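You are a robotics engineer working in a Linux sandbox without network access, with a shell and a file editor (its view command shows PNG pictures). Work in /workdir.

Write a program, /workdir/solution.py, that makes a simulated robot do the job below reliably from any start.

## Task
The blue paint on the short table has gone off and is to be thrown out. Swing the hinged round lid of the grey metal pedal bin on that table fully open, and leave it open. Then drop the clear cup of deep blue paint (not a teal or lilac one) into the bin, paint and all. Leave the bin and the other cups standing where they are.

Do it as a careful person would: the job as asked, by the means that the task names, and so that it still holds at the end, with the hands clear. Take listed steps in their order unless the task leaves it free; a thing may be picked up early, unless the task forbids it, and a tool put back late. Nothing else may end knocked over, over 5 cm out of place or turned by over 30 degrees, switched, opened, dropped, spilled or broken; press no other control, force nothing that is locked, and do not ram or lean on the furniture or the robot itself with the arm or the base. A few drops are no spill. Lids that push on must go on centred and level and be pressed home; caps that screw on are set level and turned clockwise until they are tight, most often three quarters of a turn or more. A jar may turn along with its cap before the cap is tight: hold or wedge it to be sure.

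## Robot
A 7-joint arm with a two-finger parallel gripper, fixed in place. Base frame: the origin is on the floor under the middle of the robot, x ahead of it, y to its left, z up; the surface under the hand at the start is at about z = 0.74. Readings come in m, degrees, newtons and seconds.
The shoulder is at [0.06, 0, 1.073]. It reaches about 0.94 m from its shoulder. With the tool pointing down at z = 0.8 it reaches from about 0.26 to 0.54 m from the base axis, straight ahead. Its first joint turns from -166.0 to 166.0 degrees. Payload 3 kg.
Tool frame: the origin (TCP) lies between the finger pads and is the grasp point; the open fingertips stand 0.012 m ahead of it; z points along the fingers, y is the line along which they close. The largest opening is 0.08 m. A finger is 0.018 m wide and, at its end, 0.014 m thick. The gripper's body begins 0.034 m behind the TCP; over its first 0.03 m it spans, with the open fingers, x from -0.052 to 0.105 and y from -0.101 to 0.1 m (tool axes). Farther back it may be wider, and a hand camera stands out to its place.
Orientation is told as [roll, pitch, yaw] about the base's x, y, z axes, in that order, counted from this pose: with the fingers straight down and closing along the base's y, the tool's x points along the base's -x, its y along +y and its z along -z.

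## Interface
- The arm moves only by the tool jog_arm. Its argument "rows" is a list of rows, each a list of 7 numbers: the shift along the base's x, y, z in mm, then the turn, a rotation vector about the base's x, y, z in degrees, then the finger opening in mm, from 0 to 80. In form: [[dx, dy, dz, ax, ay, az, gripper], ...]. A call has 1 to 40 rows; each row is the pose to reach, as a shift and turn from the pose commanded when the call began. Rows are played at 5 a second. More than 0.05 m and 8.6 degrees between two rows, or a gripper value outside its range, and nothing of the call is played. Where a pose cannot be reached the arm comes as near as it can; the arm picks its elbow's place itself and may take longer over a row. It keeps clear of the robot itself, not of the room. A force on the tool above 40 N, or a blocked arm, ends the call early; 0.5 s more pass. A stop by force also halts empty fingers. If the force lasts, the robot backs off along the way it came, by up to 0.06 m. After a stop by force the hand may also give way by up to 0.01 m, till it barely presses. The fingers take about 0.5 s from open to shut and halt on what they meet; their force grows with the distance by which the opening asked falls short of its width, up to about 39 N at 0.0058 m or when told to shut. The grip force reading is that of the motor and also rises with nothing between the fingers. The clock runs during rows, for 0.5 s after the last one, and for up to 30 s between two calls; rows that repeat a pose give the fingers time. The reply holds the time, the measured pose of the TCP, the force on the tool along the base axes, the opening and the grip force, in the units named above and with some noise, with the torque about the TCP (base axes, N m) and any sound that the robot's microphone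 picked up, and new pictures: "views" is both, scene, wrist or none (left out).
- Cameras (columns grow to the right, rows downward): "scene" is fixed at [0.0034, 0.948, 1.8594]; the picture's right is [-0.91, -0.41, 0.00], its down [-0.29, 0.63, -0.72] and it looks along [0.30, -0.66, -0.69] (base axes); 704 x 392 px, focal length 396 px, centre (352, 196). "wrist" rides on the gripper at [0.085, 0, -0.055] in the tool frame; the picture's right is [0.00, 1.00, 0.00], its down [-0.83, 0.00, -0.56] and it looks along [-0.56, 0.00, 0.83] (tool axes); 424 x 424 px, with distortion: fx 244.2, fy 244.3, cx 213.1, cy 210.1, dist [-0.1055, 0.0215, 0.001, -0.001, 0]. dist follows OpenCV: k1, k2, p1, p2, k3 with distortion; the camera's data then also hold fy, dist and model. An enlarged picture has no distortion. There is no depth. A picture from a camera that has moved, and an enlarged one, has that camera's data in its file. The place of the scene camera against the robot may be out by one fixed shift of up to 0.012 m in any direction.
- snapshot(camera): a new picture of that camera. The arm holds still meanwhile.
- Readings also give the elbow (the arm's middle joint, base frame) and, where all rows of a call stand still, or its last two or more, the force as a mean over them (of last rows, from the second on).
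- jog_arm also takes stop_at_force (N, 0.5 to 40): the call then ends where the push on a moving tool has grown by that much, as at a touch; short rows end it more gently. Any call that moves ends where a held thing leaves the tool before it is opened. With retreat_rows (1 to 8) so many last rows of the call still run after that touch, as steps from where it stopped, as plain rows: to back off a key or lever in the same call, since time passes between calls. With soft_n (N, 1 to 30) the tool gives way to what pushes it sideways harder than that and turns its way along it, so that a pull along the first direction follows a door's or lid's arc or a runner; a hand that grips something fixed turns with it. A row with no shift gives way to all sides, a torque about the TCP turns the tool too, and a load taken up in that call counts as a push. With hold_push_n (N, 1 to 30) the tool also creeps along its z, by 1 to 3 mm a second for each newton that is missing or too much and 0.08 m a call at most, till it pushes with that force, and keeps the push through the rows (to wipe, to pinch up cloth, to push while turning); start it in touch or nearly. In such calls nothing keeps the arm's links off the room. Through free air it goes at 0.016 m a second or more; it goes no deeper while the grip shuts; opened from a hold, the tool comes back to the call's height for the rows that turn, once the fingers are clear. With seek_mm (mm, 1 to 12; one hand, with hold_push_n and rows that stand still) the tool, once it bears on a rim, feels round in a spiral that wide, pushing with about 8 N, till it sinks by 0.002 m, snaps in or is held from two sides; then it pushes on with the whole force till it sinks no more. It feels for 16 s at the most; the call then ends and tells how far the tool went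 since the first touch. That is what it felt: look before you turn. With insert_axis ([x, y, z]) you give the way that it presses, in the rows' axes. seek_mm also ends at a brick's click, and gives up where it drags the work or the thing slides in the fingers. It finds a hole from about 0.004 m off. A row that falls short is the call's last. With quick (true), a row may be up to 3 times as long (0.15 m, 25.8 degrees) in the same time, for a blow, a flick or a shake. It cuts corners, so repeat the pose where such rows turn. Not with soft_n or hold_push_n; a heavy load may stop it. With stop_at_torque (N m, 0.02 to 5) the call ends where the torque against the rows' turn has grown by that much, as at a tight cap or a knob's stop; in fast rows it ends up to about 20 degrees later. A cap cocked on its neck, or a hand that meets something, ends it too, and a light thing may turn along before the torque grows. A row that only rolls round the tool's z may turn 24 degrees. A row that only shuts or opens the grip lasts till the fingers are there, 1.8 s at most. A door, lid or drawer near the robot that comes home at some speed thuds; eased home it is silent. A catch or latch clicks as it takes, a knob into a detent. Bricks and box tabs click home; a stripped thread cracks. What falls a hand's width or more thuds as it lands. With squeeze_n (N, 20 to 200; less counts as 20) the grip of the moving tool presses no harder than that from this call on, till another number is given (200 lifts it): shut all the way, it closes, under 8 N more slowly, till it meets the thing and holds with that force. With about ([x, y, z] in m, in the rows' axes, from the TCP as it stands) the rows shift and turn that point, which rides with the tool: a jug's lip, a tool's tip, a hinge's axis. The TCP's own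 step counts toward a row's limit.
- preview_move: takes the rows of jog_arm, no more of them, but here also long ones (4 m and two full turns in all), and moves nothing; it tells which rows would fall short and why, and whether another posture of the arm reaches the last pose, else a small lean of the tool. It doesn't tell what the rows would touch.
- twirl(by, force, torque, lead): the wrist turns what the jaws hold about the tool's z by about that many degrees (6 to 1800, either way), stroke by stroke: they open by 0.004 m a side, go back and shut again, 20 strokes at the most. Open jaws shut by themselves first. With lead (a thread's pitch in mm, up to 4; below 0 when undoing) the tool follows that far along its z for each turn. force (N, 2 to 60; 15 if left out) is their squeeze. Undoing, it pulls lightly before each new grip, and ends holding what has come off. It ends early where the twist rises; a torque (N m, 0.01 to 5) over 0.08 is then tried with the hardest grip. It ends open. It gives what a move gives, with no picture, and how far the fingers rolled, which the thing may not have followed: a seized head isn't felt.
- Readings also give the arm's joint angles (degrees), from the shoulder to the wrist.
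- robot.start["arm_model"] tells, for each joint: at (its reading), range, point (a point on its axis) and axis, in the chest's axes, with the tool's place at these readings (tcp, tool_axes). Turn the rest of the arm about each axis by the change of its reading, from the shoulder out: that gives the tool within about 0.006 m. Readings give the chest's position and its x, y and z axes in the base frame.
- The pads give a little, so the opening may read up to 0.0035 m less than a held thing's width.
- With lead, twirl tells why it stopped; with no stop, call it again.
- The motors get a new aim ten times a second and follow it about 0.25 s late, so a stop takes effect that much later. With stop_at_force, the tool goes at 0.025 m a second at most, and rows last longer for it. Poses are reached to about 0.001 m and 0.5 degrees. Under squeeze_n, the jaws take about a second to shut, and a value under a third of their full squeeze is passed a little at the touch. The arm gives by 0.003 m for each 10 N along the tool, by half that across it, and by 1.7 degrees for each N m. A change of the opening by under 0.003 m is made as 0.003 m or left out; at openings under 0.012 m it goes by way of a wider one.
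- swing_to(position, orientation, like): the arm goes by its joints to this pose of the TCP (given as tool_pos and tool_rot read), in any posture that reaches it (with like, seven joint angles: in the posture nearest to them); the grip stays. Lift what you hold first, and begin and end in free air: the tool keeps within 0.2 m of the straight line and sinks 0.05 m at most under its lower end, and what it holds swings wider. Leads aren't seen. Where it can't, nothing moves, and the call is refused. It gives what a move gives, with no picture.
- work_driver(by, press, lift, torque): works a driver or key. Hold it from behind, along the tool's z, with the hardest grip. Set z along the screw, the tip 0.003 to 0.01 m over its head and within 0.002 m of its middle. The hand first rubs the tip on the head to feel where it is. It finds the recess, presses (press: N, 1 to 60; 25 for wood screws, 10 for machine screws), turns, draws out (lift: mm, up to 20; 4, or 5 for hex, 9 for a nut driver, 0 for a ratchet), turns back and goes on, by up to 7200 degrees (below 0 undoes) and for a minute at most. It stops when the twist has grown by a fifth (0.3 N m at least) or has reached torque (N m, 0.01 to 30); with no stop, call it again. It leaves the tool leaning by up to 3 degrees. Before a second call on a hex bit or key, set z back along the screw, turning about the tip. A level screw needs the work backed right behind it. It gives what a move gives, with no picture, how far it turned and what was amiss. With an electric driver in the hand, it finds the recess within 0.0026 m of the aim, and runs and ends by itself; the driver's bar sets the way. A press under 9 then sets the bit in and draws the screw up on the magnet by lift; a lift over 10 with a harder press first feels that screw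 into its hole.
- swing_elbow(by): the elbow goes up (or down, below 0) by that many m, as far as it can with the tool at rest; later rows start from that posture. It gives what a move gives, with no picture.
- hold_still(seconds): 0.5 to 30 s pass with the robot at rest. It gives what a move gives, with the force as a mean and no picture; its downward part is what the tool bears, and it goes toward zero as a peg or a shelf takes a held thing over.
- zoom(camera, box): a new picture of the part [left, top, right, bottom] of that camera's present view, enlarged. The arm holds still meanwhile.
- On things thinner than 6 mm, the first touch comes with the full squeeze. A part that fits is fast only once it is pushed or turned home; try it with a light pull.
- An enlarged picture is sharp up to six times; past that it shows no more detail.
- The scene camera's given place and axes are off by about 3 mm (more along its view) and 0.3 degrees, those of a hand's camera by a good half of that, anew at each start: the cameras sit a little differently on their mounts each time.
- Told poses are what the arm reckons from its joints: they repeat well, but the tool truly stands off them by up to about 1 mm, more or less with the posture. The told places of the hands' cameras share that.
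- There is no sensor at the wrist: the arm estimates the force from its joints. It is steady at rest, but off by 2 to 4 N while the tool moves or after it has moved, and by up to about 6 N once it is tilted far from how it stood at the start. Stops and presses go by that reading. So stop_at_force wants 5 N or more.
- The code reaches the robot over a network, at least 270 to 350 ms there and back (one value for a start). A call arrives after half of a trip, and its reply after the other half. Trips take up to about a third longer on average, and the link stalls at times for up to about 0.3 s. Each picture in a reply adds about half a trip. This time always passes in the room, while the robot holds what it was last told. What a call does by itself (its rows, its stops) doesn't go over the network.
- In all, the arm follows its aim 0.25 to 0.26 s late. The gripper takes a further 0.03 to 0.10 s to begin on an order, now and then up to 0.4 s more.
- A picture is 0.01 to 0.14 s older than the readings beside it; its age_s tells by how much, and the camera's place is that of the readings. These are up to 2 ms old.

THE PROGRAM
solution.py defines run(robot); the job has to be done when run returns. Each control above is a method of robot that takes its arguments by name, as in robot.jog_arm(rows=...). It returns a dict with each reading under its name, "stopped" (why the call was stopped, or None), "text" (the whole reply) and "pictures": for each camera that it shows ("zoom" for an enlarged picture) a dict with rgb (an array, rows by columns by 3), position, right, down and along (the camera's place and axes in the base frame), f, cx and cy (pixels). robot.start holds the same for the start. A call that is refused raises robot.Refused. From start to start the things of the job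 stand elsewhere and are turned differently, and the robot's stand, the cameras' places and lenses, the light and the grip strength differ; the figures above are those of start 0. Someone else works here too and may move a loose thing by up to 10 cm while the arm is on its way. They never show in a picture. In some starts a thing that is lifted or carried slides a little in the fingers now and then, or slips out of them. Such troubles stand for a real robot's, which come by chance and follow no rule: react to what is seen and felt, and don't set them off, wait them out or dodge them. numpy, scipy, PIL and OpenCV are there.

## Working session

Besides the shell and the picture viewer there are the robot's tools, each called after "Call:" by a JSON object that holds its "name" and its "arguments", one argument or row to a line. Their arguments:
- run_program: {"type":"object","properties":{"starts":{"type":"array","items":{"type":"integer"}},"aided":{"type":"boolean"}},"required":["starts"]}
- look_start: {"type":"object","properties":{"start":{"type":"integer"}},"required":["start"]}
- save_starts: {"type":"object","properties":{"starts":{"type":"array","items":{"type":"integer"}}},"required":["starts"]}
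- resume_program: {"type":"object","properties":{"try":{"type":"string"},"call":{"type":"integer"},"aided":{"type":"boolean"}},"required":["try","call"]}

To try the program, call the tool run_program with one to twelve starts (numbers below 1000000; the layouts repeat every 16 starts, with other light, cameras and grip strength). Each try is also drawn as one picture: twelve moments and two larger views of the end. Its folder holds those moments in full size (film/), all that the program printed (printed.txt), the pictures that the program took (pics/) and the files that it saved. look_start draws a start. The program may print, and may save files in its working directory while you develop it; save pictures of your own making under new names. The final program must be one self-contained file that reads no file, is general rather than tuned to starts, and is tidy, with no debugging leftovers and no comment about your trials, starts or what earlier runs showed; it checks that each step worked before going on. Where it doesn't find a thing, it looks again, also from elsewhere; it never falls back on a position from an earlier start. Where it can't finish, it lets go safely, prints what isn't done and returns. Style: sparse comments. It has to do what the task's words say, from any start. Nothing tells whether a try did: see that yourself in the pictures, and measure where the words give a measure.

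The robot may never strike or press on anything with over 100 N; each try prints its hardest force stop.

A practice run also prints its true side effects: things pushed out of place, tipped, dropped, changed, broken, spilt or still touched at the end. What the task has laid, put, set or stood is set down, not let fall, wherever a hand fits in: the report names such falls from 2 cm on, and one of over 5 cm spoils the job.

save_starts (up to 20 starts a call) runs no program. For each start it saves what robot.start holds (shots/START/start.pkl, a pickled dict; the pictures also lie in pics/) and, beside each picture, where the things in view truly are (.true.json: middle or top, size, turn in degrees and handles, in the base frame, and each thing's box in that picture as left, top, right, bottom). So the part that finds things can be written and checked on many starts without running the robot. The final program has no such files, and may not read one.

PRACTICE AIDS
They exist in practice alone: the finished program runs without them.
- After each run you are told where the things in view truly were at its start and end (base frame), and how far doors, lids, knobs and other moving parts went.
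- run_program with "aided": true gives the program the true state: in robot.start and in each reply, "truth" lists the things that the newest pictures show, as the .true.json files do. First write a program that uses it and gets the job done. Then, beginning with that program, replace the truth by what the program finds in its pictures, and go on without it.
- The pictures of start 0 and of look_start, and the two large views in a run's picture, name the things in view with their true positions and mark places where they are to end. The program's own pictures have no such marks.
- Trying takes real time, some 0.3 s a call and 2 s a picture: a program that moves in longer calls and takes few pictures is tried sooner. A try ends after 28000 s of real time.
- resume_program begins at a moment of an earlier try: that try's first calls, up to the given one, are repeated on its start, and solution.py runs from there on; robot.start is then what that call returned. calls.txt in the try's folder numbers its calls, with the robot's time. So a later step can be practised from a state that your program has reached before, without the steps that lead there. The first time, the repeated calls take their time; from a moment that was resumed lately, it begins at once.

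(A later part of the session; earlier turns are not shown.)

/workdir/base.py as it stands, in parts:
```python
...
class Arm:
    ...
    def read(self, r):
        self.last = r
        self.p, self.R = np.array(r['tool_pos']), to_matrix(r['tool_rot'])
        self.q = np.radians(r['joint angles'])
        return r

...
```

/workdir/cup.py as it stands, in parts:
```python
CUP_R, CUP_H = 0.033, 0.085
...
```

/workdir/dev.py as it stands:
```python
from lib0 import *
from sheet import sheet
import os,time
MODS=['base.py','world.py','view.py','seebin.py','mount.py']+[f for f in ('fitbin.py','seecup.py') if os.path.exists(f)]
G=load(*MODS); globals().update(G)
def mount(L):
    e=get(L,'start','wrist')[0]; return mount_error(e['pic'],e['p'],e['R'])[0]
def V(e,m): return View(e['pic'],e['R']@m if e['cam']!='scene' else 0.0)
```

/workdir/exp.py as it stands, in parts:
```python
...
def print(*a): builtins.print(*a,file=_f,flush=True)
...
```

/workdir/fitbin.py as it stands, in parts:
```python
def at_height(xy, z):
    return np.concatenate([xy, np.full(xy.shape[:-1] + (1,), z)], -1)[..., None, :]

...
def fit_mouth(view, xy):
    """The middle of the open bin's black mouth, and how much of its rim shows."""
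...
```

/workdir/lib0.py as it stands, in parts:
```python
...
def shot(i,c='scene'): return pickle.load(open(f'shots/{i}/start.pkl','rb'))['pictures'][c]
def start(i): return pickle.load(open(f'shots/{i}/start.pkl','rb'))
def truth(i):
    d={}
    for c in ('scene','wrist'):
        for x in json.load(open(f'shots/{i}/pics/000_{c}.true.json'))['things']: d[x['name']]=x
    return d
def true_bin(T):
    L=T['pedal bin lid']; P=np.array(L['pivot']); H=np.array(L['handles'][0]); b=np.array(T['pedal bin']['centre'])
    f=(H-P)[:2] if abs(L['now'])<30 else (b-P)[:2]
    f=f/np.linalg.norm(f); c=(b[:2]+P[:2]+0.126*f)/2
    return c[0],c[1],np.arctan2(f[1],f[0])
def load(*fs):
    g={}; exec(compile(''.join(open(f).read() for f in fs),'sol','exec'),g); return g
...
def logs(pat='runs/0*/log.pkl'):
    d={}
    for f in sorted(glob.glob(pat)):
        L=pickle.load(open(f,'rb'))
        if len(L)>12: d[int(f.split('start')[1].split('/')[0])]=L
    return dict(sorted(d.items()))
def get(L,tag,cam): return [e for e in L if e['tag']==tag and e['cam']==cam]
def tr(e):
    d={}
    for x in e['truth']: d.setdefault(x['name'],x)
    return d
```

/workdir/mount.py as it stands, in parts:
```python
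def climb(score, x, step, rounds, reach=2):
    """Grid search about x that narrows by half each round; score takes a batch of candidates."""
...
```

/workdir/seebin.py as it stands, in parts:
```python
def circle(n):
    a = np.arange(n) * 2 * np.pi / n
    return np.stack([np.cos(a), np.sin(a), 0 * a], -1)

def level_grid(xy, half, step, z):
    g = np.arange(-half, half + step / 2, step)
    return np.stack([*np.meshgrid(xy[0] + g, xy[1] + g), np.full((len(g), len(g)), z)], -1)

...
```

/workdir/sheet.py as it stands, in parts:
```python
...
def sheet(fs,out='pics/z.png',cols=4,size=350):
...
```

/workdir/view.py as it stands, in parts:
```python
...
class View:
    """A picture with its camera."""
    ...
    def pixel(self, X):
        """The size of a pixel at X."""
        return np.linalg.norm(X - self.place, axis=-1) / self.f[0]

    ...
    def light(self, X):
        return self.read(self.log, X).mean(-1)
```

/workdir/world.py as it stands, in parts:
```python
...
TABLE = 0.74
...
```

View /workdir/pics/z.png

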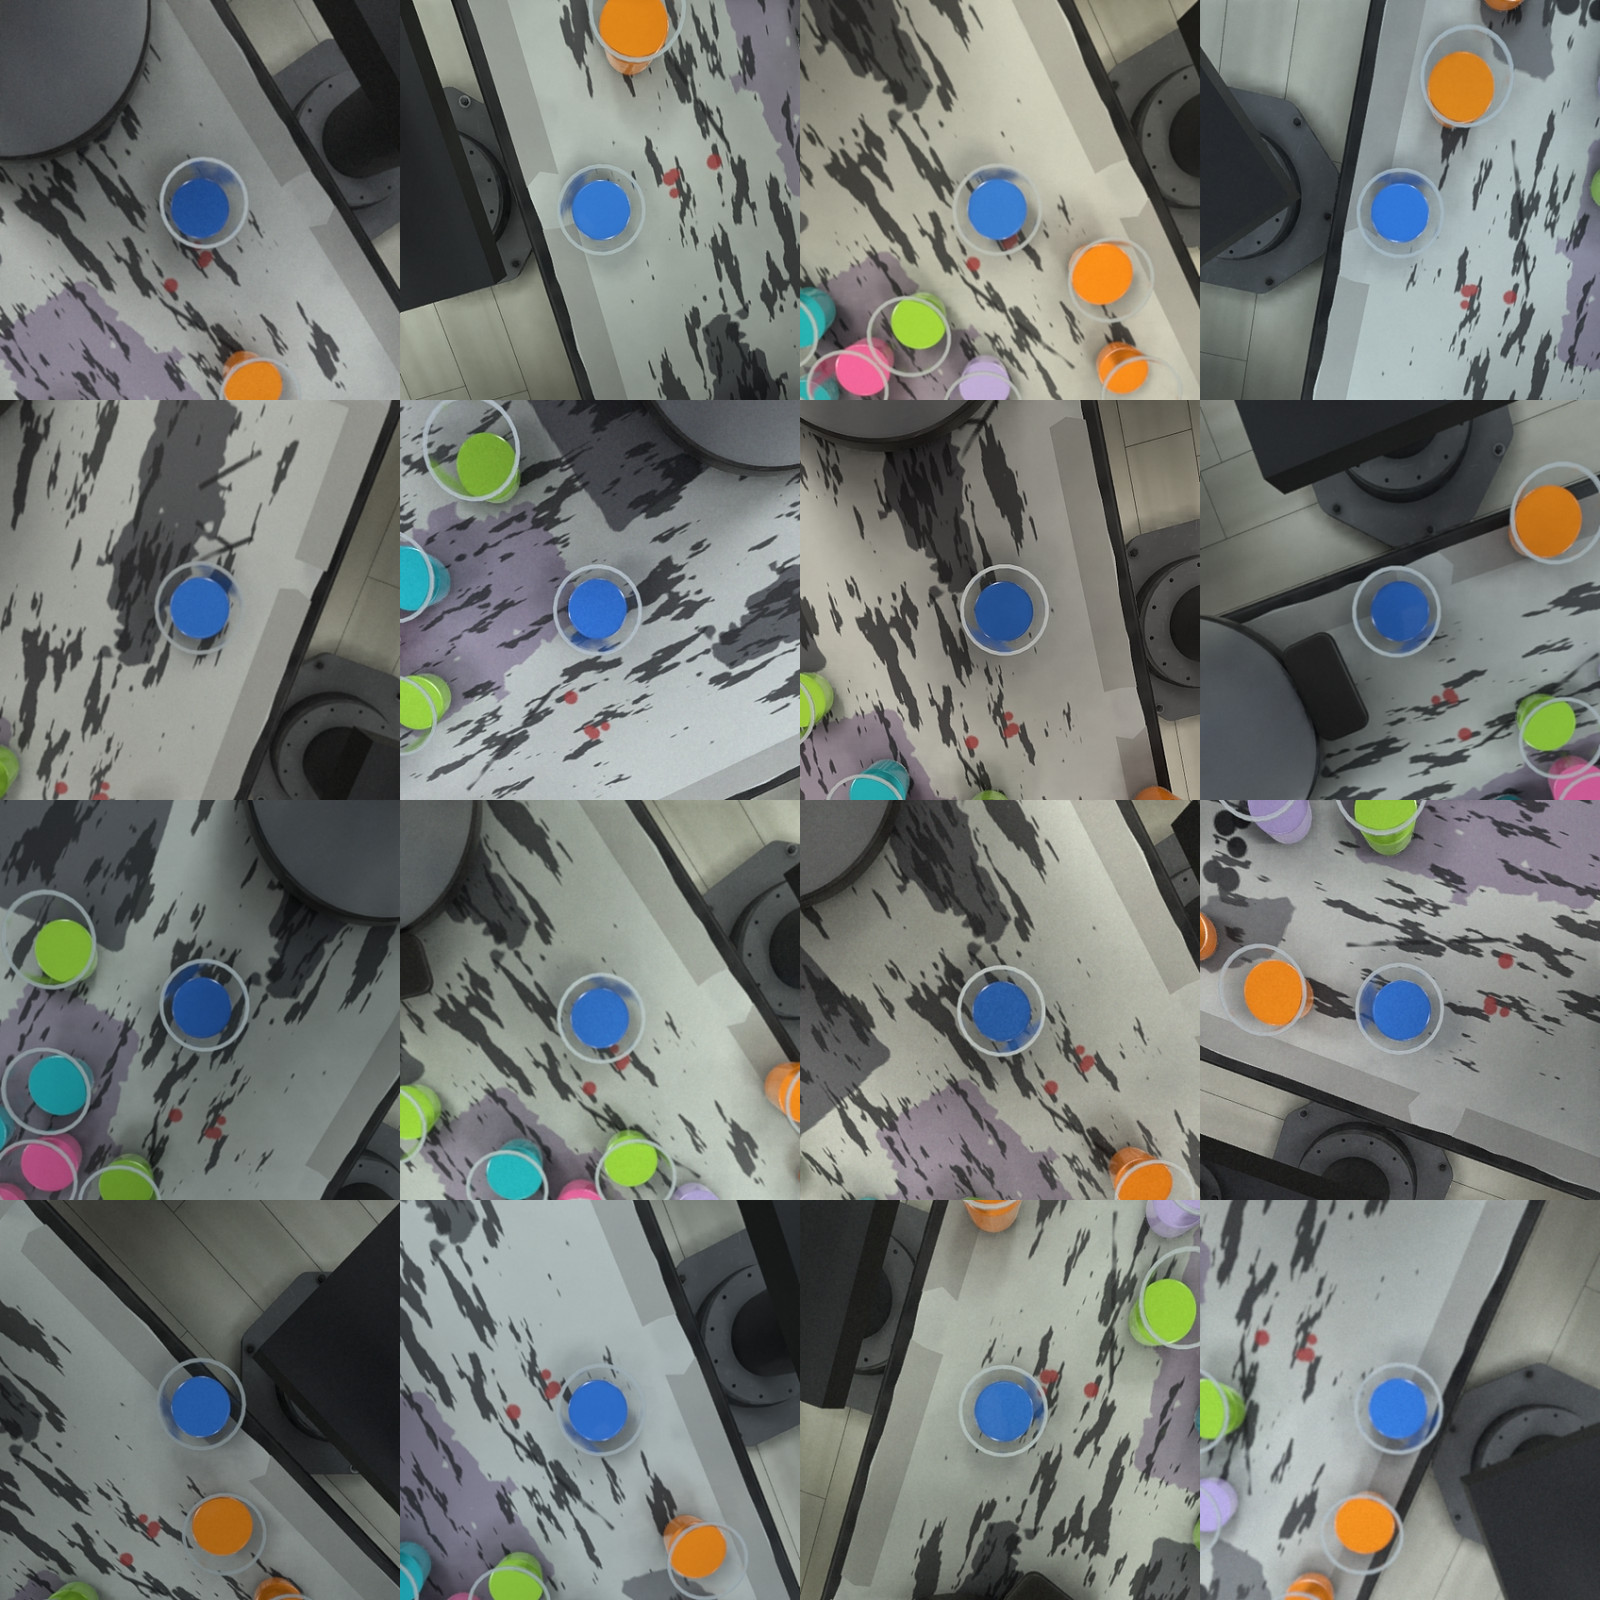

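View /workdir/pics/z2.png

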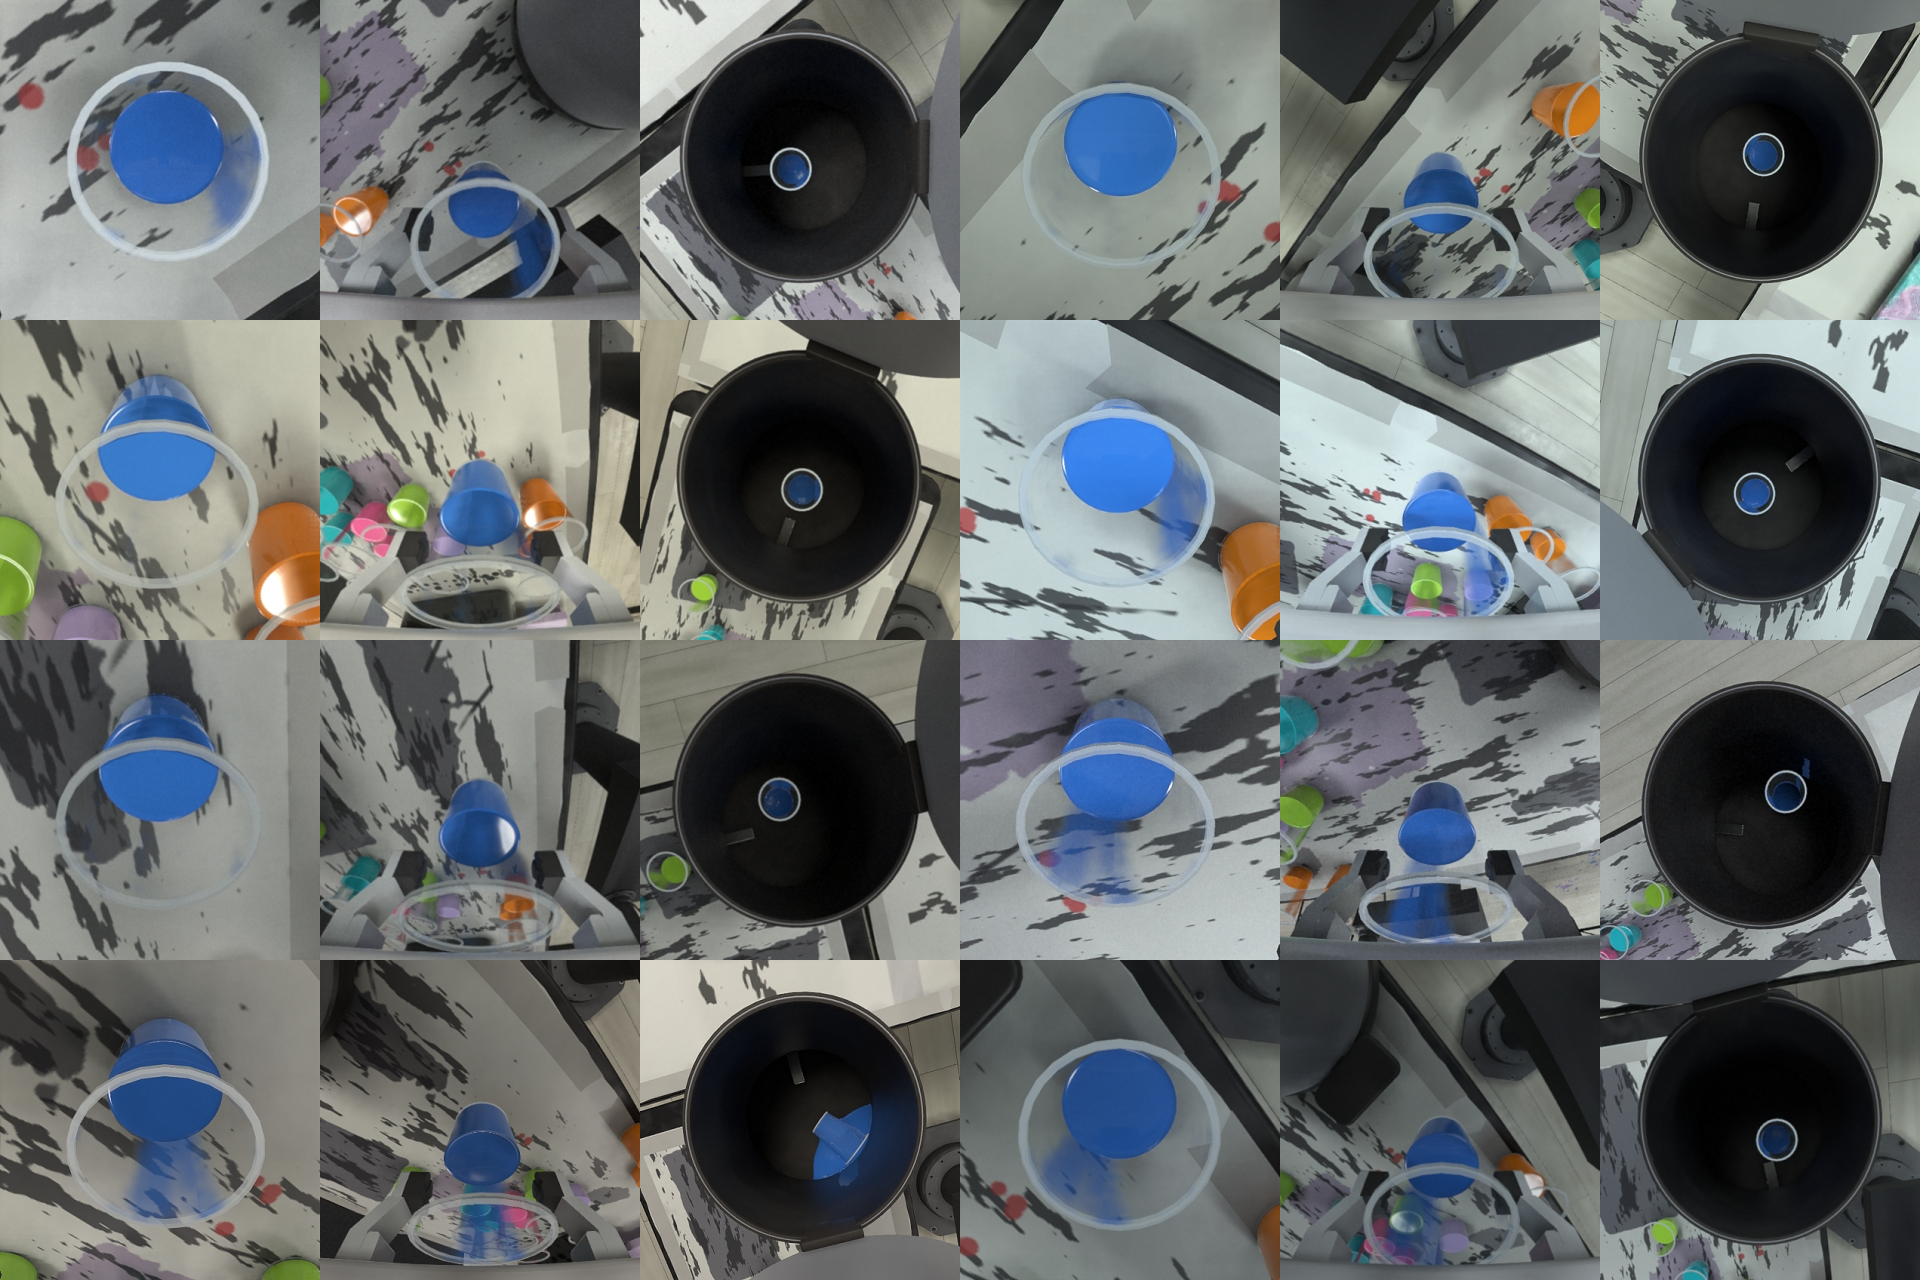

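```bash
cd /workdir && cat > seecup.py <<'E'

PAINT_R, PAINT_UP = 0.025, 0.04

def hsv(view):
    return np.moveaxis(cv2.cvtColor(cv2.GaussianBlur(view.rgb, (0, 0), 0.8), cv2.COLOR_RGB2HSV), -1, 0)

def blueness(view):
    """From 0 to 1: deep blue, as against teal, lilac and grey."""
    hue, sat, val = hsv(view)
    return (np.clip((20 - np.abs(hue - 217)) / 8, 0, 1) * np.clip((sat - 0.35) / 0.3, 0, 1) * np.clip((val - 25) / 30, 0, 1)).astype(np.float32)

def paint_spots(view, colour, xy, half, least):
    """Places round xy where a patch of that colour and of a cup's size shows at the paint's height, as (score, xy)."""
    step = 0.004
    X = level_grid(xy, half, step, TABLE + PAINT_UP)
    flat = np.nan_to_num(view.read(colour, X))
    r = np.linalg.norm(level_grid((0, 0), 0.06, step, 0), axis=-1)
    disc, ring = r < PAINT_R - 0.002, (r > 0.04) & (r < 0.06)
    score = cv2.filter2D(flat, -1, (disc / disc.sum() - 1.5 * ring / ring.sum()).astype(np.float32))
    out = []
    while score.max() > least and len(out) < 16:
        k = np.unravel_index(np.argmax(score), score.shape)
        out.append((score[k], X[k][:2]))
        score[np.linalg.norm(X - X[k], axis=-1) < 0.055] = 0
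    return out

def fit_cup(view, xy):
    """The upright cup's place by its paint's surface and its rim, and how well each of them shows."""
    U = circle(60)
    blue = view.log[..., 2] - view.log[..., 0]
    d = max(0.0008, 1.3 * view.pixel(at_height(xy, TABLE + PAINT_UP)[0]))

    def paint(c):
        inner, outer = (view.read(blue, at_height(c, TABLE + PAINT_UP) + (PAINT_R + k) * U) for k in (-d, d))
        return np.nan_to_num(np.tanh((inner - outer) / 0.5)).mean(-1)

    def rim(c):
        inner, mid, outer = (view.light(at_height(c, TABLE + CUP_H - 0.001) + (0.0322 + k) * U) for k in (-0.0024, 0, 0.0024))
        return np.nan_to_num(np.tanh(np.maximum(np.minimum(mid - inner, mid - outer), np.minimum(inner - mid, outer - mid)).clip(0) / 0.08)).mean(-1)

    xy = climb(lambda c: paint(c) + 0.7 * rim(c), xy, 0.001, 3, reach=22)[0]
    return xy, paint(xy), rim(xy)
E
sed -i "s/MODS=\['base.py','world.py',/MODS=['base.py','world.py','plan.py','free.py','cup.py',/" dev.py
python3 - <<'E'
from dev import *
D=logs()
for k,L in D.items():
    m=mount(L); out=[]
    for tag in ('cup','hover'):
      e=get(L,tag,'zoom')[0]; T=np.array(tr(e)['paint cup']['centre'][:2])
      for mm in (0*m,m):
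        v=V(e,mm); sp=paint_spots(v,blueness(v),T,0.2,0.2); c,a,b=fit_cup(v,sp[0][1])
        out+=[(e['R'].T@[*(c-T),0]*1000)[:2].round(1)]
      out+=[np.round([s[0] for s in sp],2),round(a,2),round(b,2),'|']
    print(k,*out)
for cam in ('scene','wrist'):
  for i in [*range(16),*range(32,92)]:
    v=View(shot(i,cam)); J=json.load(open(f'shots/{i}/pics/000_{cam}.true.json'))['things']
    B=true_bin(truth(i)); sp=paint_spots(v,blueness(v),B[:2],0.8,0.15)
    L=D[16+i%16]; T=np.array(tr(get(L,'cup','zoom')[0])['paint cup']['centre'][:2])
    o=[(round(float(s),2),int(np.linalg.norm(c-T)*1000),round(np.linalg.norm(c-B[:2]),2)) for s,c in sp]
    if not o or o[0][1]>20 or len(o)>1 or o[0][0]<.5: print(cam,i,o)
E
```

```text
16 [1.6 0.3] [ 1.8 -2. ] [1.] 0.83 0.94 | [1.9 2.2] [1.4 0.4] [1.] 0.87 0.7 |
17 [0.3 0.2] [0.8 0.3] [1.] 0.85 0.66 | [-0.  0.] [-0.2  0.2] [1.] 0.81 0.6 |
18 [-0.4 -2.9] [-0.5 -2.5] [0.99] 0.84 0.54 | [ 1.2 -1.9] [ 0.8 -1.8] [0.82] 0.84 0.57 |
19 [-1.8 -0.6] [-0.   0.9] [1.] 0.82 0.63 | [ 0.3 -1.4] [1.8 0.7] [0.95] 0.65 0.55 |
20 [ 1.9 -2. ] [-0.1 -0.3] [1.] 0.78 0.61 | [ 2.1 -1.1] [ 0. -0.] [0.86] 0.77 0.46 |
21 [ 0.2 -2.9] [ 1.6 -1.1] [1.] 0.78 0.82 | [ 0.2 -1.9] [ 1.7 -0.5] [0.84] 0.65 0.57 |
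22 [-0.9  2.3] [1.  2.1] [1.] 0.84 0.99 | [0.1 2.1] [2.2 2. ] [0.8] 0.71 0.63 |
23 [-1.1 -0.9] [ 0.2 -0.9] [1.] 0.79 0.98 | [-1.  -0.5] [ 0.6 -0.5] [0.96] 0.76 0.67 |
24 [2.  0.6] [ 1.9 -0. ] [1.] 0.76 0.97 | [0.3 0.4] [ 0.7 -0.2] [0.99] 0.58 0.71 |
25 [-5.7 -0.2] [-2.2 -2.3] [1.] 0.82 0.81 | [-5.3  0.7] [-1.8 -1.4] [0.84] 0.75 0.55 |
26 [-0.5  0.6] [0.2 0.4] [1.] 0.79 0.99 | [ 1.3 -0. ] [1.3 0.2] [0.82] 0.7 0.56 |
27 [-0.1  0.2] [0.1 0.6] [1.] 0.82 0.81 | [-0.7  0.3] [-0.8  0.5] [0.78] 0.77 0.41 |
28 [ 2.3 -0.4] [ 1.1 -0.5] [1.] 0.81 0.73 | [2.6 0.5] [1.2 0.1] [1.] 0.91 0.64 |
29 [-0.4 -2.8] [-0.  -2.5] [1.] 0.82 0.39 | [ 0.3 -1.9] [ 0.5 -1.7] [0.77] 0.78 0.44 |
30 [-0.5  2.2] [-1.1  1.2] [1.] 0.82 0.86 | [-0.   1.2] [-0.5 -0.1] [0.77] 0.79 0.52 |
31 [ 1.8 -1.9] [ 2.9 -0.4] [1.] 0.8 0.67 | [-1.5 -1.1] [-0.7  0.1] [1.] 0.86 0.61 |
scene 6 [(0.41, 4, np.float64(0.28))]
scene 7 [(0.7, 22, np.float64(0.23))]
scene 11 [(0.23, 48, np.float64(0.4))]
scene 13 [(0.46, 12, np.float64(0.41))]
scene 15 [(0.33, 37, np.float64(0.37))]
scene 49 [(0.19, 22, np.float64(0.35))]
scene 57 [(0.34, 10, np.float64(0.3))]
scene 71 [(0.4, 6, np.float64(0.25))]
scene 81 [(0.8, 6, np.float64(0.38)), (0.16, 58, np.float64(0.41))]
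wrist 2 []
wrist 11 []
wrist 12 []
wrist 45 []
wrist 50 []
wrist 59 []
wrist 61 []
wrist 66 [(0.29, 15, np.float64(0.37))]
wrist 68 []
wrist 74 [(0.29, 23, np.float64(0.28))]
wrist 78 []
wrist 82 [(0.35, 7, np.float64(0.38))]
wrist 88 [(0.75, 21, np.float64(0.25))]
wrist 91 []
```

```bash
cd /workdir && cat >> seecup.py <<'E'

def paintedness(view):
    """From 0 to 1: any paint's colour, pale lilac included."""
    shade = view.log - np.percentile(view.log.reshape(-1, 3)[::7], 70, axis=0)
    tint = np.ptp(shade, axis=-1)
    return np.maximum(np.clip((tint - 0.4) / 0.2, 0, 1), np.clip((tint - 0.12) / 0.08, 0, 1) * np.clip((shade.max(-1) + 0.05) / 0.1, 0, 1)).astype(np.float32)
E
python3 - <<'E'
from dev import *
D=logs(); ims=[]
for k,L in D.items():
    m=mount(L); out=[]
    e=get(L,'cup','wrist')[0]; C=np.array([x['centre'][:2] for x in e['truth'] if x['name']=='paint cup']); v=V(e,m)
    sp=paint_spots(v,paintedness(v),C[0],0.22,0.25); S=np.array([s[1] for s in sp]); near=C[np.abs(C-C[0]).max(1)<.2]
    d=np.linalg.norm(S[:,None]-near,axis=-1).min(0); f=np.linalg.norm(S[:,None]-C,axis=-1).min(1)
    out+=[(d*1000).round(),(f>.03).sum(),'|']
    T=np.array(true_bin(tr(get(L,'open','zoom')[0]))[:2])
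    for e in get(L,'carry','wrist')[1:]+get(L,'back','wrist'):
        c,s=fit_mouth(V(e,m),T+.03); out+=[((c-T)*1000).round(),round(s,2)]
    e=get(L,'down','wrist')[0]; v=V(e,m); c,a,b=fit_cup(v,C[0]); out+=['|',((c-C[0])*1000).round(1),round(a,2),round(b,2)]
    print(k,*out)
    ims+=[e['pic']['rgb'][...,::-1] for e in get(L,'carry','wrist')[1:]]
sheet(ims,'pics/z.png',8,240)
E
```

```text
16 [4. 2.] 0 | [ 2. -0.] 0.56 [2. 1.] 0.58 [ 2. -0.] 0.65 | [1.8 2. ] 0.64 0.53
17 [4. 3.] 2 | [-3. -1.] 0.42 [-2.  2.] 0.62 [-2.  2.] 0.67 | [-1.  -1.2] 0.75 0.37
18 [ 4.  0.  4.  5.  1. 12.] 0 | [0. 2.] 0.2 [4. 1.] 0.44 [4. 1.] 0.52 | [2.3 1.2] 0.7 0.52
19 [0. 1. 6. 4.] 0 | [-1. -2.] 0.51 [-1. -0.] 0.59 [-1. -1.] 0.67 | [-0.8 -2.2] 0.63 0.3
20 [0.] 1 | [-2.  1.] 0.27 [-0.  2.] 0.52 [-0.  0.] 0.57 | [ 1.8 -0.2] 0.67 0.47
21 [4. 5. 4. 4. 9.] 0 | [-1.  1.] 0.41 [3. 1.] 0.53 [3. 1.] 0.68 | [0.8 2. ] 0.59 0.62
22 [ 0. 11. 10.] 0 | [ 0. -4.] 0.54 [-0. -4.] 0.26 [-3. -7.] 0.34 | [ 1.5 -3.5] 0.56 0.57
23 [0. 5. 6. 5.] 0 | [ 1. -0.] 0.47 [4. 0.] 0.53 [ 4. -0.] 0.61 | [ 1.3 -0.2] 0.62 0.53
24 [6. 5. 5. 2. 3. 7.] 0 | [127.  42.] 0.1 [-2.  1.] 0.29 [-2. -0.] 0.48 | [ 1.5 -1.2] 0.54 0.37
25 [4. 3. 8. 1. 1. 9. 2.] 0 | [ 5. -1.] 0.3 [-0. -1.] 0.5 [0. 1.] 0.58 | [-0.5  2.7] 0.47 0.37
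26 [0. 5. 5.] 0 | [-1. -1.] 0.64 [ 2. -1.] 0.49 [ 2. -2.] 0.54 | [ 1.5 -2.5] 0.59 0.49
27 [0. 1. 5. 5.] 0 | [-1. -0.] 0.22 [ 0. -1.] 0.5 [2. 0.] 0.61 | [-0.7  0.2] 0.67 0.4
28 [4. 4. 9.] 0 | [-1. -1.] 0.31 [ 3. -1.] 0.48 [ 3. -1.] 0.6 | [ 0.  -1.7] 0.63 0.36
29 [ 6.  5.  6. 10.] 1 | [-50. -15.] 0.05 [2. 1.] 0.46 [1. 3.] 0.57 | [2.5 1. ] 0.6 0.46
30 [0. 4. 6. 3. 0.] 1 | [-1.  2.] 0.25 [-0.  1.] 0.6 [-1.  1.] 0.68 | [ 0.5 -0.2] 0.68 0.34
31 [ 4.  2. 12.  5.  6.  5.] 0 | [ 1. -1.] 0.31 [1. 2.] 0.63 [0. 2.] 0.65 | [0.3 0.5] 0.72 0.47
```

View /workdir/pics/z.png

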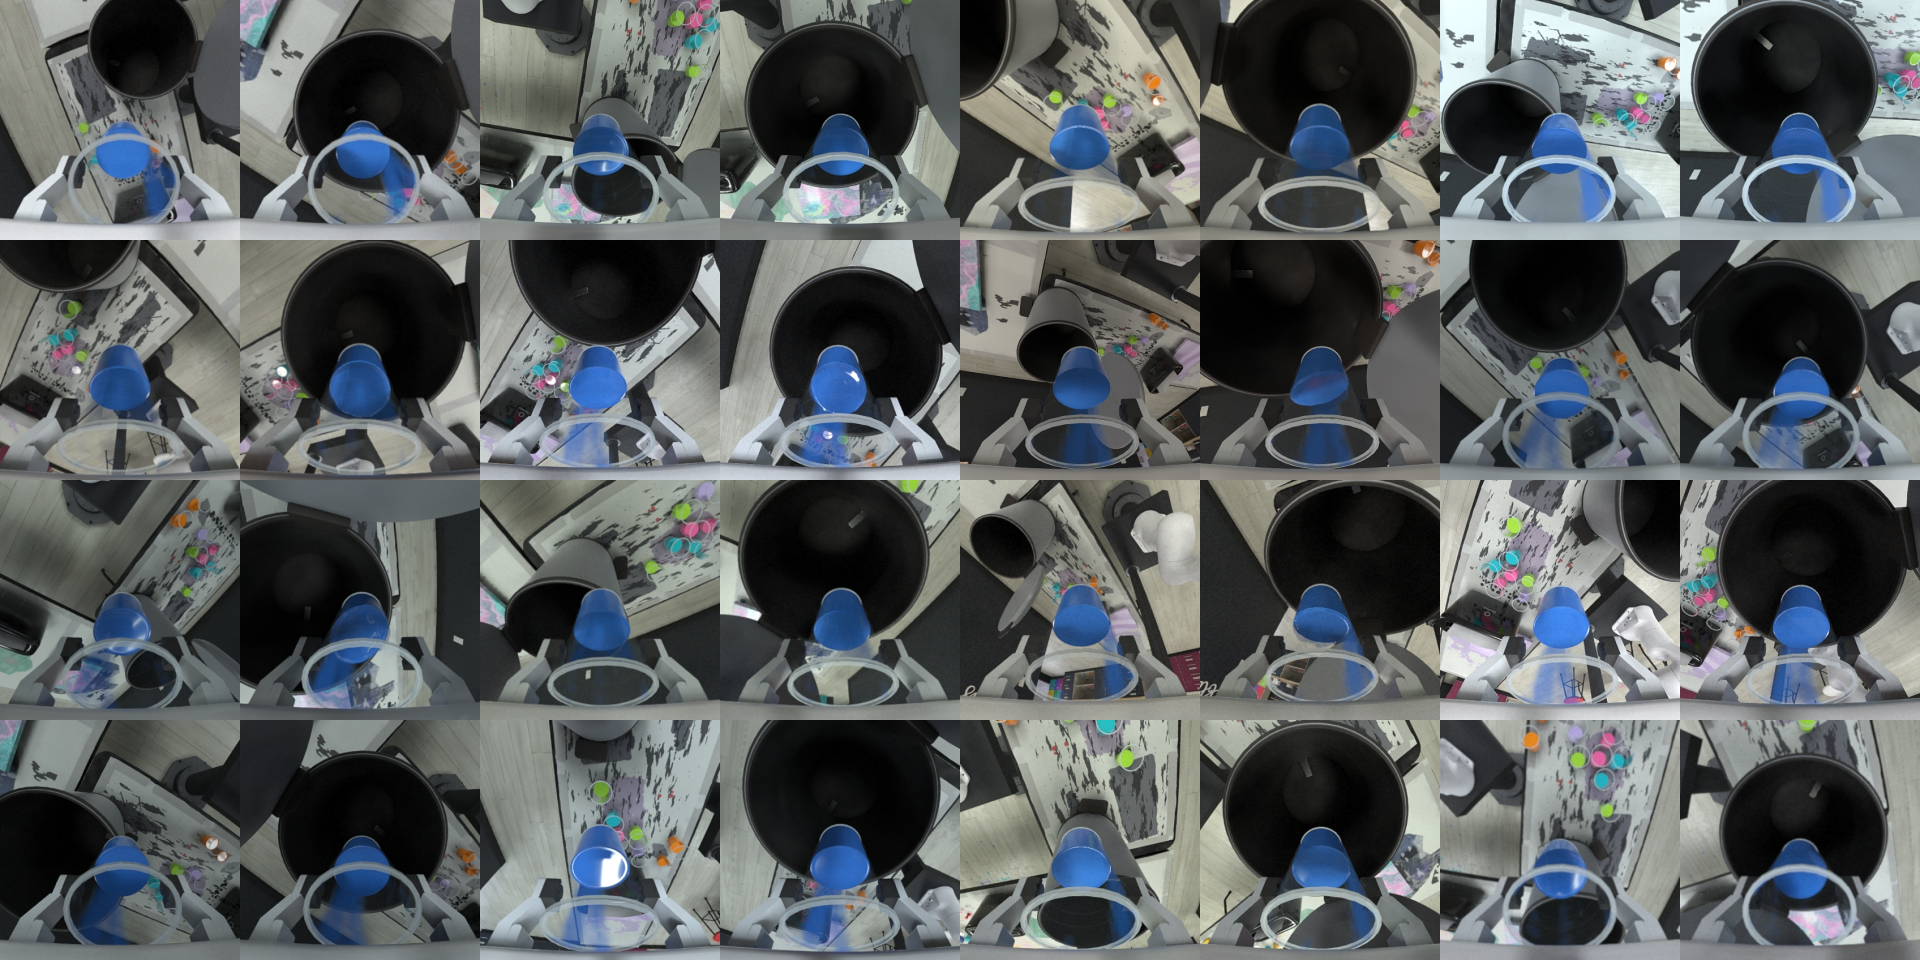

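```bash
cd /workdir && ls runs | tail -20; grep -H -E "OFF|REFUSED|None [0-9]*\[" runs/*/dbg.txt | cut -c1-200 | tail -40; for d in $(ls -d runs/* | tail -16); do echo $d $(grep -E "^(cost|grasp|carry [0-9.]+ \[)" $d/dbg.txt | cut -d' ' -f1,2 | cut -c1-11); done
```

```text
006_start4
007_start16
007_start21
008_start21
009_start21
010_start17
010_start18
010_start19
010_start20
010_start21
010_start22
010_start23
010_start24
011_start25
011_start26
011_start27
011_start28
011_start29
011_start30
011_start31
runs/011_start29/dbg.txt:up 63.4 None [0.0311, 0.4268, 0.8871] [0.9, 0.3, -2.8] 0.0558 20.2 94.0 [0.338, 0.711, 0.912] [0.031, 0.426, 0.866] [ 88.  -0.   6. 151.   1.  29. -46.] []
runs/011_start29/dbg.txt:carry 67.6 None [0.1018, 0.5803, 1.0333] [0.5, 0.0, -2.3] 0.0558 20.5 94.0 [0.338, 0.711, 0.912] [0.102, 0.58, 1.012] [ 82.   8.   4. 114.  -0.  58. -72.] []
runs/011_start29/dbg.txt:carry 71.0 None [0.0952, 0.6836, 1.1732] [0.0, 0.2, -3.5] 0.0558 20.5 94.0 [0.338, 0.711, 0.912] [0.096, 0.685, 1.152] [ 85.  22.   3.  74.  -3.  80. -93.] []
runs/011_start29/dbg.txt:carry 74.5 None [0.3197, 0.6924, 1.1895] [-0.4, -0.9, -2.0] 0.0558 19.7 94.0 [0.338, 0.711, 0.912] [0.322, 0.695, 1.168] [  70.   34.    1.   53.   -2.   85. -134.] []
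runs/011_start29/dbg.txt:sunk 77.2 None [0.3204, 0.6918, 1.0927] [0.8, 0.2, -1.3] 0.0558 19.6 94.0 [0.338, 0.711, 0.912] [0.322, 0.694, 1.072] [  68.   31.    2.   74.   -4.   68. -133.] []
runs/011_start29/dbg.txt:let 79.5 None [0.3203, 0.6918, 1.094] [0.3, 0.4, -1.6] 0.0799 0.0 94.0 [0.338, 0.711, 0.912] [0.337, 0.715, 0.807] [  68.   31.    2.   72.   -3.   70. -133.] ["joints allow a
runs/011_start29/dbg.txt:back 81.8 None [0.3197, 0.6922, 1.189] [-0.2, 0.0, -1.1] 0.0799 0.1 94.0 [0.338, 0.711, 0.912] [0.337, 0.715, 0.807] [  68.   34.    3.   54.   -4.   85. -133.] []
runs/011_start30/dbg.txt:OFF [31. -5. 15. 78. 11. 92. 80.] [21. -5. 25. 78. 12. 92. 79.]
runs/011_start30/dbg.txt:pre 14.4 None [0.1993, 0.4888, 1.0845] [-1.8, -1.8, -0.8] 0.0 22.9 -0.0 [0.411, 0.436, 0.912] [0.108, 0.378, 0.783] [112.   3. -18. 124. -62.  87.  82.] []
runs/011_start30/dbg.txt:in 18.6 None [0.2685, 0.4761, 1.0538] [-2.2, -3.2, -1.4] 0.0 22.5 -0.0 [0.411, 0.436, 0.912] [0.108, 0.378, 0.783] [106.   4. -21. 128. -67.  78.  84.] []
runs/011_start30/dbg.txt:lift 23.1 None [0.2979, 0.462, 1.2147] [-1.1, -2.6, -2.0] 0.0 22.7 30.3 [0.411, 0.436, 0.912] [0.108, 0.378, 0.783] [107. -17. -23. 127. -72.  77.  75.] []
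runs/011_start30/dbg.txt:lift 30.6 None [0.5241, 0.3735, 1.361] [-0.1, -2.3, -1.3] 0.0 22.5 94.0 [0.411, 0.436, 0.912] [0.108, 0.378, 0.783] [105. -33. -51. 116. -78.  42.  62.] []
runs/011_start30/dbg.txt:over 31.9 None [0.5253, 0.3735, 1.36] [-3.5, -2.1, -1.8] 0.0 22.4 94.0 [0.411, 0.436, 0.912] [0.108, 0.378, 0.783] [106. -33. -51. 116. -78.  42.  61.] []
runs/011_start30/dbg.txt:out 34.9 None [0.4459, 0.3522, 1.3949] [-0.8, -2.0, -0.9] 0.0 22.6 94.0 [0.411, 0.436, 0.912] [0.108, 0.378, 0.783] [100. -42. -36. 122. -77.  54.  62.] []
runs/011_start30/dbg.txt:hover 48.9 None [0.1118, 0.3819, 0.8881] [-0.4, -0.9, 0.4] 0.08 0.0 94.0 [0.411, 0.436, 0.912] [0.108, 0.378, 0.783] [ 53.  -7.  30. 157.  12.  32.  36.] []
runs/011_start30/dbg.txt:down 54.2 None [0.108, 0.3775, 0.8022] [0.8, -2.1, -0.1] 0.08 0.0 94.0 [0.411, 0.436, 0.912] [0.108, 0.378, 0.783] [ 54.  11.  25. 157.  -8.  16.  50.] []
runs/011_start30/dbg.txt:grip 55.8 None [0.1085, 0.378, 0.804] [-0.5, -1.7, 1.1] 0.0573 12.8 94.0 [0.411, 0.436, 0.912] [0.108, 0.377, 0.783] [ 54.  11.  25. 157.  -8.  16.  49.] ["joints allow a turn
runs/011_start30/dbg.txt:up 58.6 None [0.108, 0.3778, 0.8878] [-1.0, -1.0, -2.5] 0.0569 16.0 94.0 [0.411, 0.436, 0.912] [0.107, 0.377, 0.867] [ 52.  -7.  32. 158.  13.  32.  36.] []
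runs/011_start30/dbg.txt:carry 62.7 None [0.0838, 0.4586, 1.0769] [-0.3, -0.9, -1.1] 0.0569 15.8 94.0 [0.411, 0.436, 0.912] [0.083, 0.458, 1.055] [ 50. -18.  34. 134.  15.  64.  62.] []
runs/011_start30/dbg.txt:carry 66.1 None [0.2106, 0.4464, 1.1787] [-0.8, -1.3, -2.7] 0.0569 15.5 94.0 [0.411, 0.436, 0.912] [0.209, 0.447, 1.158] [ 40. -19.  26. 121.  14.  76.  75.] []
runs/011_start30/dbg.txt:carry 69.5 None [0.4155, 0.4371, 1.1899] [-1.3, -1.0, -0.8] 0.0569 15.9 94.0 [0.411, 0.436, 0.912] [0.414, 0.439, 1.169] [ 29.  -1.  20. 103.   8.  77.  88.] []
runs/011_start30/dbg.txt:sunk 72.1 None [0.4148, 0.4376, 1.0829] [-0.8, -1.0, -0.1] 0.0569 15.9 94.0 [0.411, 0.436, 0.912] [0.413, 0.439, 1.062] [ 29.   2.  20. 115.   8.  62.  87.] []
runs/011_start30/dbg.txt:let 73.9 None [0.415, 0.4375, 1.0831] [-0.8, -1.0, 0.5] 0.08 0.0 94.0 [0.411, 0.436, 0.912] [0.413, 0.441, 0.807] [ 29.   2.  20. 115.   8.  62.  87.] ["joints allow a turn ab
runs/011_start30/dbg.txt:back 75.9 None [0.4156, 0.4366, 1.1901] [-0.5, -1.0, -0.6] 0.08 0.0 94.0 [0.411, 0.436, 0.912] [0.413, 0.441, 0.807] [ 28.  -1.  20. 103.   8.  77.  88.] []
runs/011_start31/dbg.txt:pre 15.3 None [0.5855, 0.3365, 1.0748] [0.1, -1.6, -4.2] 0.0 28.7 -0.0 [0.636, 0.126, 0.912] [0.257, 0.252, 0.783] [ 55.  28.  -5.  92. -61.  97. -96.] []
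runs/011_start31/dbg.txt:in 19.5 None [0.6197, 0.2725, 1.0521] [0.9, 0.7, -4.8] 0.0 28.8 -0.0 [0.636, 0.126, 0.912] [0.257, 0.252, 0.783] [ 50.  26.  -7. 100. -64.  89. -94.] []
runs/011_start31/dbg.txt:lift 23.9 None [0.6205, 0.2425, 1.2141] [-1.2, -2.2, -7.0] 0.0 28.4 30.8 [0.636, 0.126, 0.912] [0.257, 0.252, 0.783] [ 51.  16.  -9.  95. -70.  99. -97.] []
runs/011_start31/dbg.txt:lift 31.6 None [0.6126, -0.0007, 1.358] [1.2, 0.1, -4.2] 0.0 28.4 94.0 [0.636, 0.126, 0.912] [0.257, 0.252, 0.783] [ 40.  -7. -17. 111. -89.  94. -86.] []
runs/011_start31/dbg.txt:over 32.9 None [0.614, -0.0018, 1.3591] [0.2, 3.4, -3.6] 0.0 28.5 94.0 [0.636, 0.126, 0.912] [0.257, 0.252, 0.783] [ 40.  -7. -17. 110. -89.  94. -87.] []
runs/011_start31/dbg.txt:out 36.7 None [0.5895, 0.0875, 1.3631] [0.7, -1.9, -3.4] 0.0 28.2 94.0 [0.636, 0.126, 0.912] [0.257, 0.252, 0.783] [ 44.  -3. -10. 106. -85. 104. -87.] []
runs/011_start31/dbg.txt:hover 53.8 None [0.2825, 0.2569, 0.8872] [-2.1, -1.0, -1.4] 0.0801 0.1 94.0 [0.636, 0.126, 0.912] [0.257, 0.252, 0.783] [ 64.  -8. -19. 157.  10.  46.  26.] []
runs/011_start31/dbg.txt:down 59.0 None [0.2561, 0.2526, 0.806] [0.7, 0.1, 0.3] 0.0801 0.0 94.0 [0.636, 0.126, 0.912] [0.257, 0.252, 0.783] [ 66.   6. -15. 160.  25.  31.  16.] []
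runs/011_start31/dbg.txt:grip 60.5 None [0.2575, 0.2518, 0.8063] [0.5, -0.8, -0.1] 0.0581 11.7 94.0 [0.636, 0.126, 0.912] [0.258, 0.251, 0.783] [ 66.   6. -15. 160.  25.  31.  16.] ["joints allow a tu
runs/011_start31/dbg.txt:up 63.3 None [0.2568, 0.2516, 0.8907] [2.1, -0.6, -2.0] 0.0563 17.5 94.0 [0.636, 0.126, 0.912] [0.257, 0.251, 0.867] [ 67. -12. -20. 161.   8.  46.  30.] []
runs/011_start31/dbg.txt:carry 68.9 None [0.2719, 0.2954, 1.2104] [-1.9, -0.6, -2.8] 0.0563 18.0 94.0 [0.636, 0.126, 0.912] [0.272, 0.295, 1.187] [ 62. -30. -13. 127.   9.  91.  62.] []
runs/011_start31/dbg.txt:carry 72.3 None [0.4305, 0.2547, 1.2274] [-0.9, -2.0, -2.3] 0.0563 18.0 94.0 [0.636, 0.126, 0.912] [0.431, 0.253, 1.204] [ 52. -17. -20. 112.   9.  90.  70.] []
runs/011_start31/dbg.txt:carry 75.7 None [0.6291, 0.1365, 1.1928] [-3.1, 1.2, -2.7] 0.0563 17.3 94.0 [0.636, 0.126, 0.912] [0.629, 0.134, 1.169] [ 38.   8. -31.  91.  17.  87.  70.] []
runs/011_start31/dbg.txt:sunk 78.2 None [0.6274, 0.1365, 1.0819] [-0.5, 0.3, -0.5] 0.0563 17.5 94.0 [0.636, 0.126, 0.912] [0.628, 0.134, 1.058] [ 43.  10. -35. 106.  19.  72.  66.] []
runs/011_start31/dbg.txt:let 80.0 None [0.629, 0.1372, 1.0819] [-1.5, 0.1, -0.8] 0.0801 0.1 94.0 [0.636, 0.126, 0.912] [0.63, 0.131, 0.807] [ 42.  10. -35. 106.  20.  72.  66.] ["joints allow a turn a
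runs/011_start31/dbg.txt:back 82.0 None [0.6283, 0.1366, 1.1934] [-1.5, -0.5, -2.4] 0.0801 0.1 94.0 [0.636, 0.126, 0.912] [0.63, 0.131, 0.807] [ 41.   8. -34.  92.  17.  87.  70.] []
runs/009_start21
runs/010_start17
runs/010_start18
runs/010_start19
runs/010_start20
runs/010_start21
runs/010_start22
runs/010_start23
runs/010_start24
runs/011_start25 cost 0.1002 grasp 0.005 carry 0.162
runs/011_start26 cost 0.0428 grasp 0.016 carry 1.464
runs/011_start27 cost 0.0627 grasp 0.032 carry 0.151
runs/011_start28 cost 0.1281 grasp 0.345 carry 0.191
runs/011_start29 cost 0.0552 grasp 0.007 carry 0.343
runs/011_start30 cost 0.0961 grasp 0.015 carry 0.121
runs/011_start31 cost 0.0293 grasp 0.325 carry 0.191grep: runs/009_start21/dbg.txt: No such file or directory
grep: runs/010_start17/dbg.txt: No such file or directory
grep: runs/010_start18/dbg.txt: No such file or directory
grep: runs/010_start19/dbg.txt: No such file or directory
grep: runs/010_start20/dbg.txt: No such file or directory
grep: runs/010_start21/dbg.txt: No such file or directory
grep: runs/010_start22/dbg.txt: No such file or directory
grep: runs/010_start23/dbg.txt: No such file or directory
grep: runs/010_start24/dbg.txt: No such file or directory
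```

```bash
cd /workdir && d=$(ls -d runs/* | tail -1); cat $d/calls.txt | cut -c1-260 | head -60; python3 -c "
from lib0 import *
s=start(0); print(s['arm_model']['range'], s.keys())"
```

```text
1 2.9 s swing_to
2 3.2 s snapshot
3 3.7 s zoom
4 7.1 s jog_arm
5 9.7 s swing_to
6 12.2 s swing_to
7 14.3 s swing_to
8 15.3 s jog_arm
9 19.5 s jog_arm
10 23.9 s jog_arm
11 31.6 s jog_arm
12 32.9 s jog_arm
13 36.7 s jog_arm
14 39.0 s jog_arm
15 41.7 s swing_to
16 42.1 s snapshot
17 42.6 s zoom
18 46.6 s swing_to
19 46.9 s snapshot
20 47.4 s zoom
21 51.5 s swing_to
22 53.8 s jog_arm
23 54.1 s snapshot
24 54.6 s zoom
25 59.0 s jog_arm
26 60.5 s jog_arm
27 63.3 s jog_arm
28 68.9 s jog_arm
29 72.3 s jog_arm
30 75.7 s jog_arm
31 78.2 s jog_arm
32 80.0 s jog_arm
33 82.0 s jog_arm
34 84.2 s swing_to
35 86.3 s swing_to
36 87.9 s swing_to
37 88.2 s snapshot
38 88.7 s zoom
[[-164.0, 164.0], [-99.0, 99.0], [-164.0, 164.0], [6.0, 174.0], [-164.0, 164.0], [-33.0, 179.0], [-209.0, 119.0]] dict_keys(['stopped', 'text', 'clock', 'tool_pos', 'tool_rot', 'force', 'moment', 'width', 'finger_force', 'joint angles', 'elbow', 'chest position', 'chest axes', 'pictures', 'arm_model'])
```

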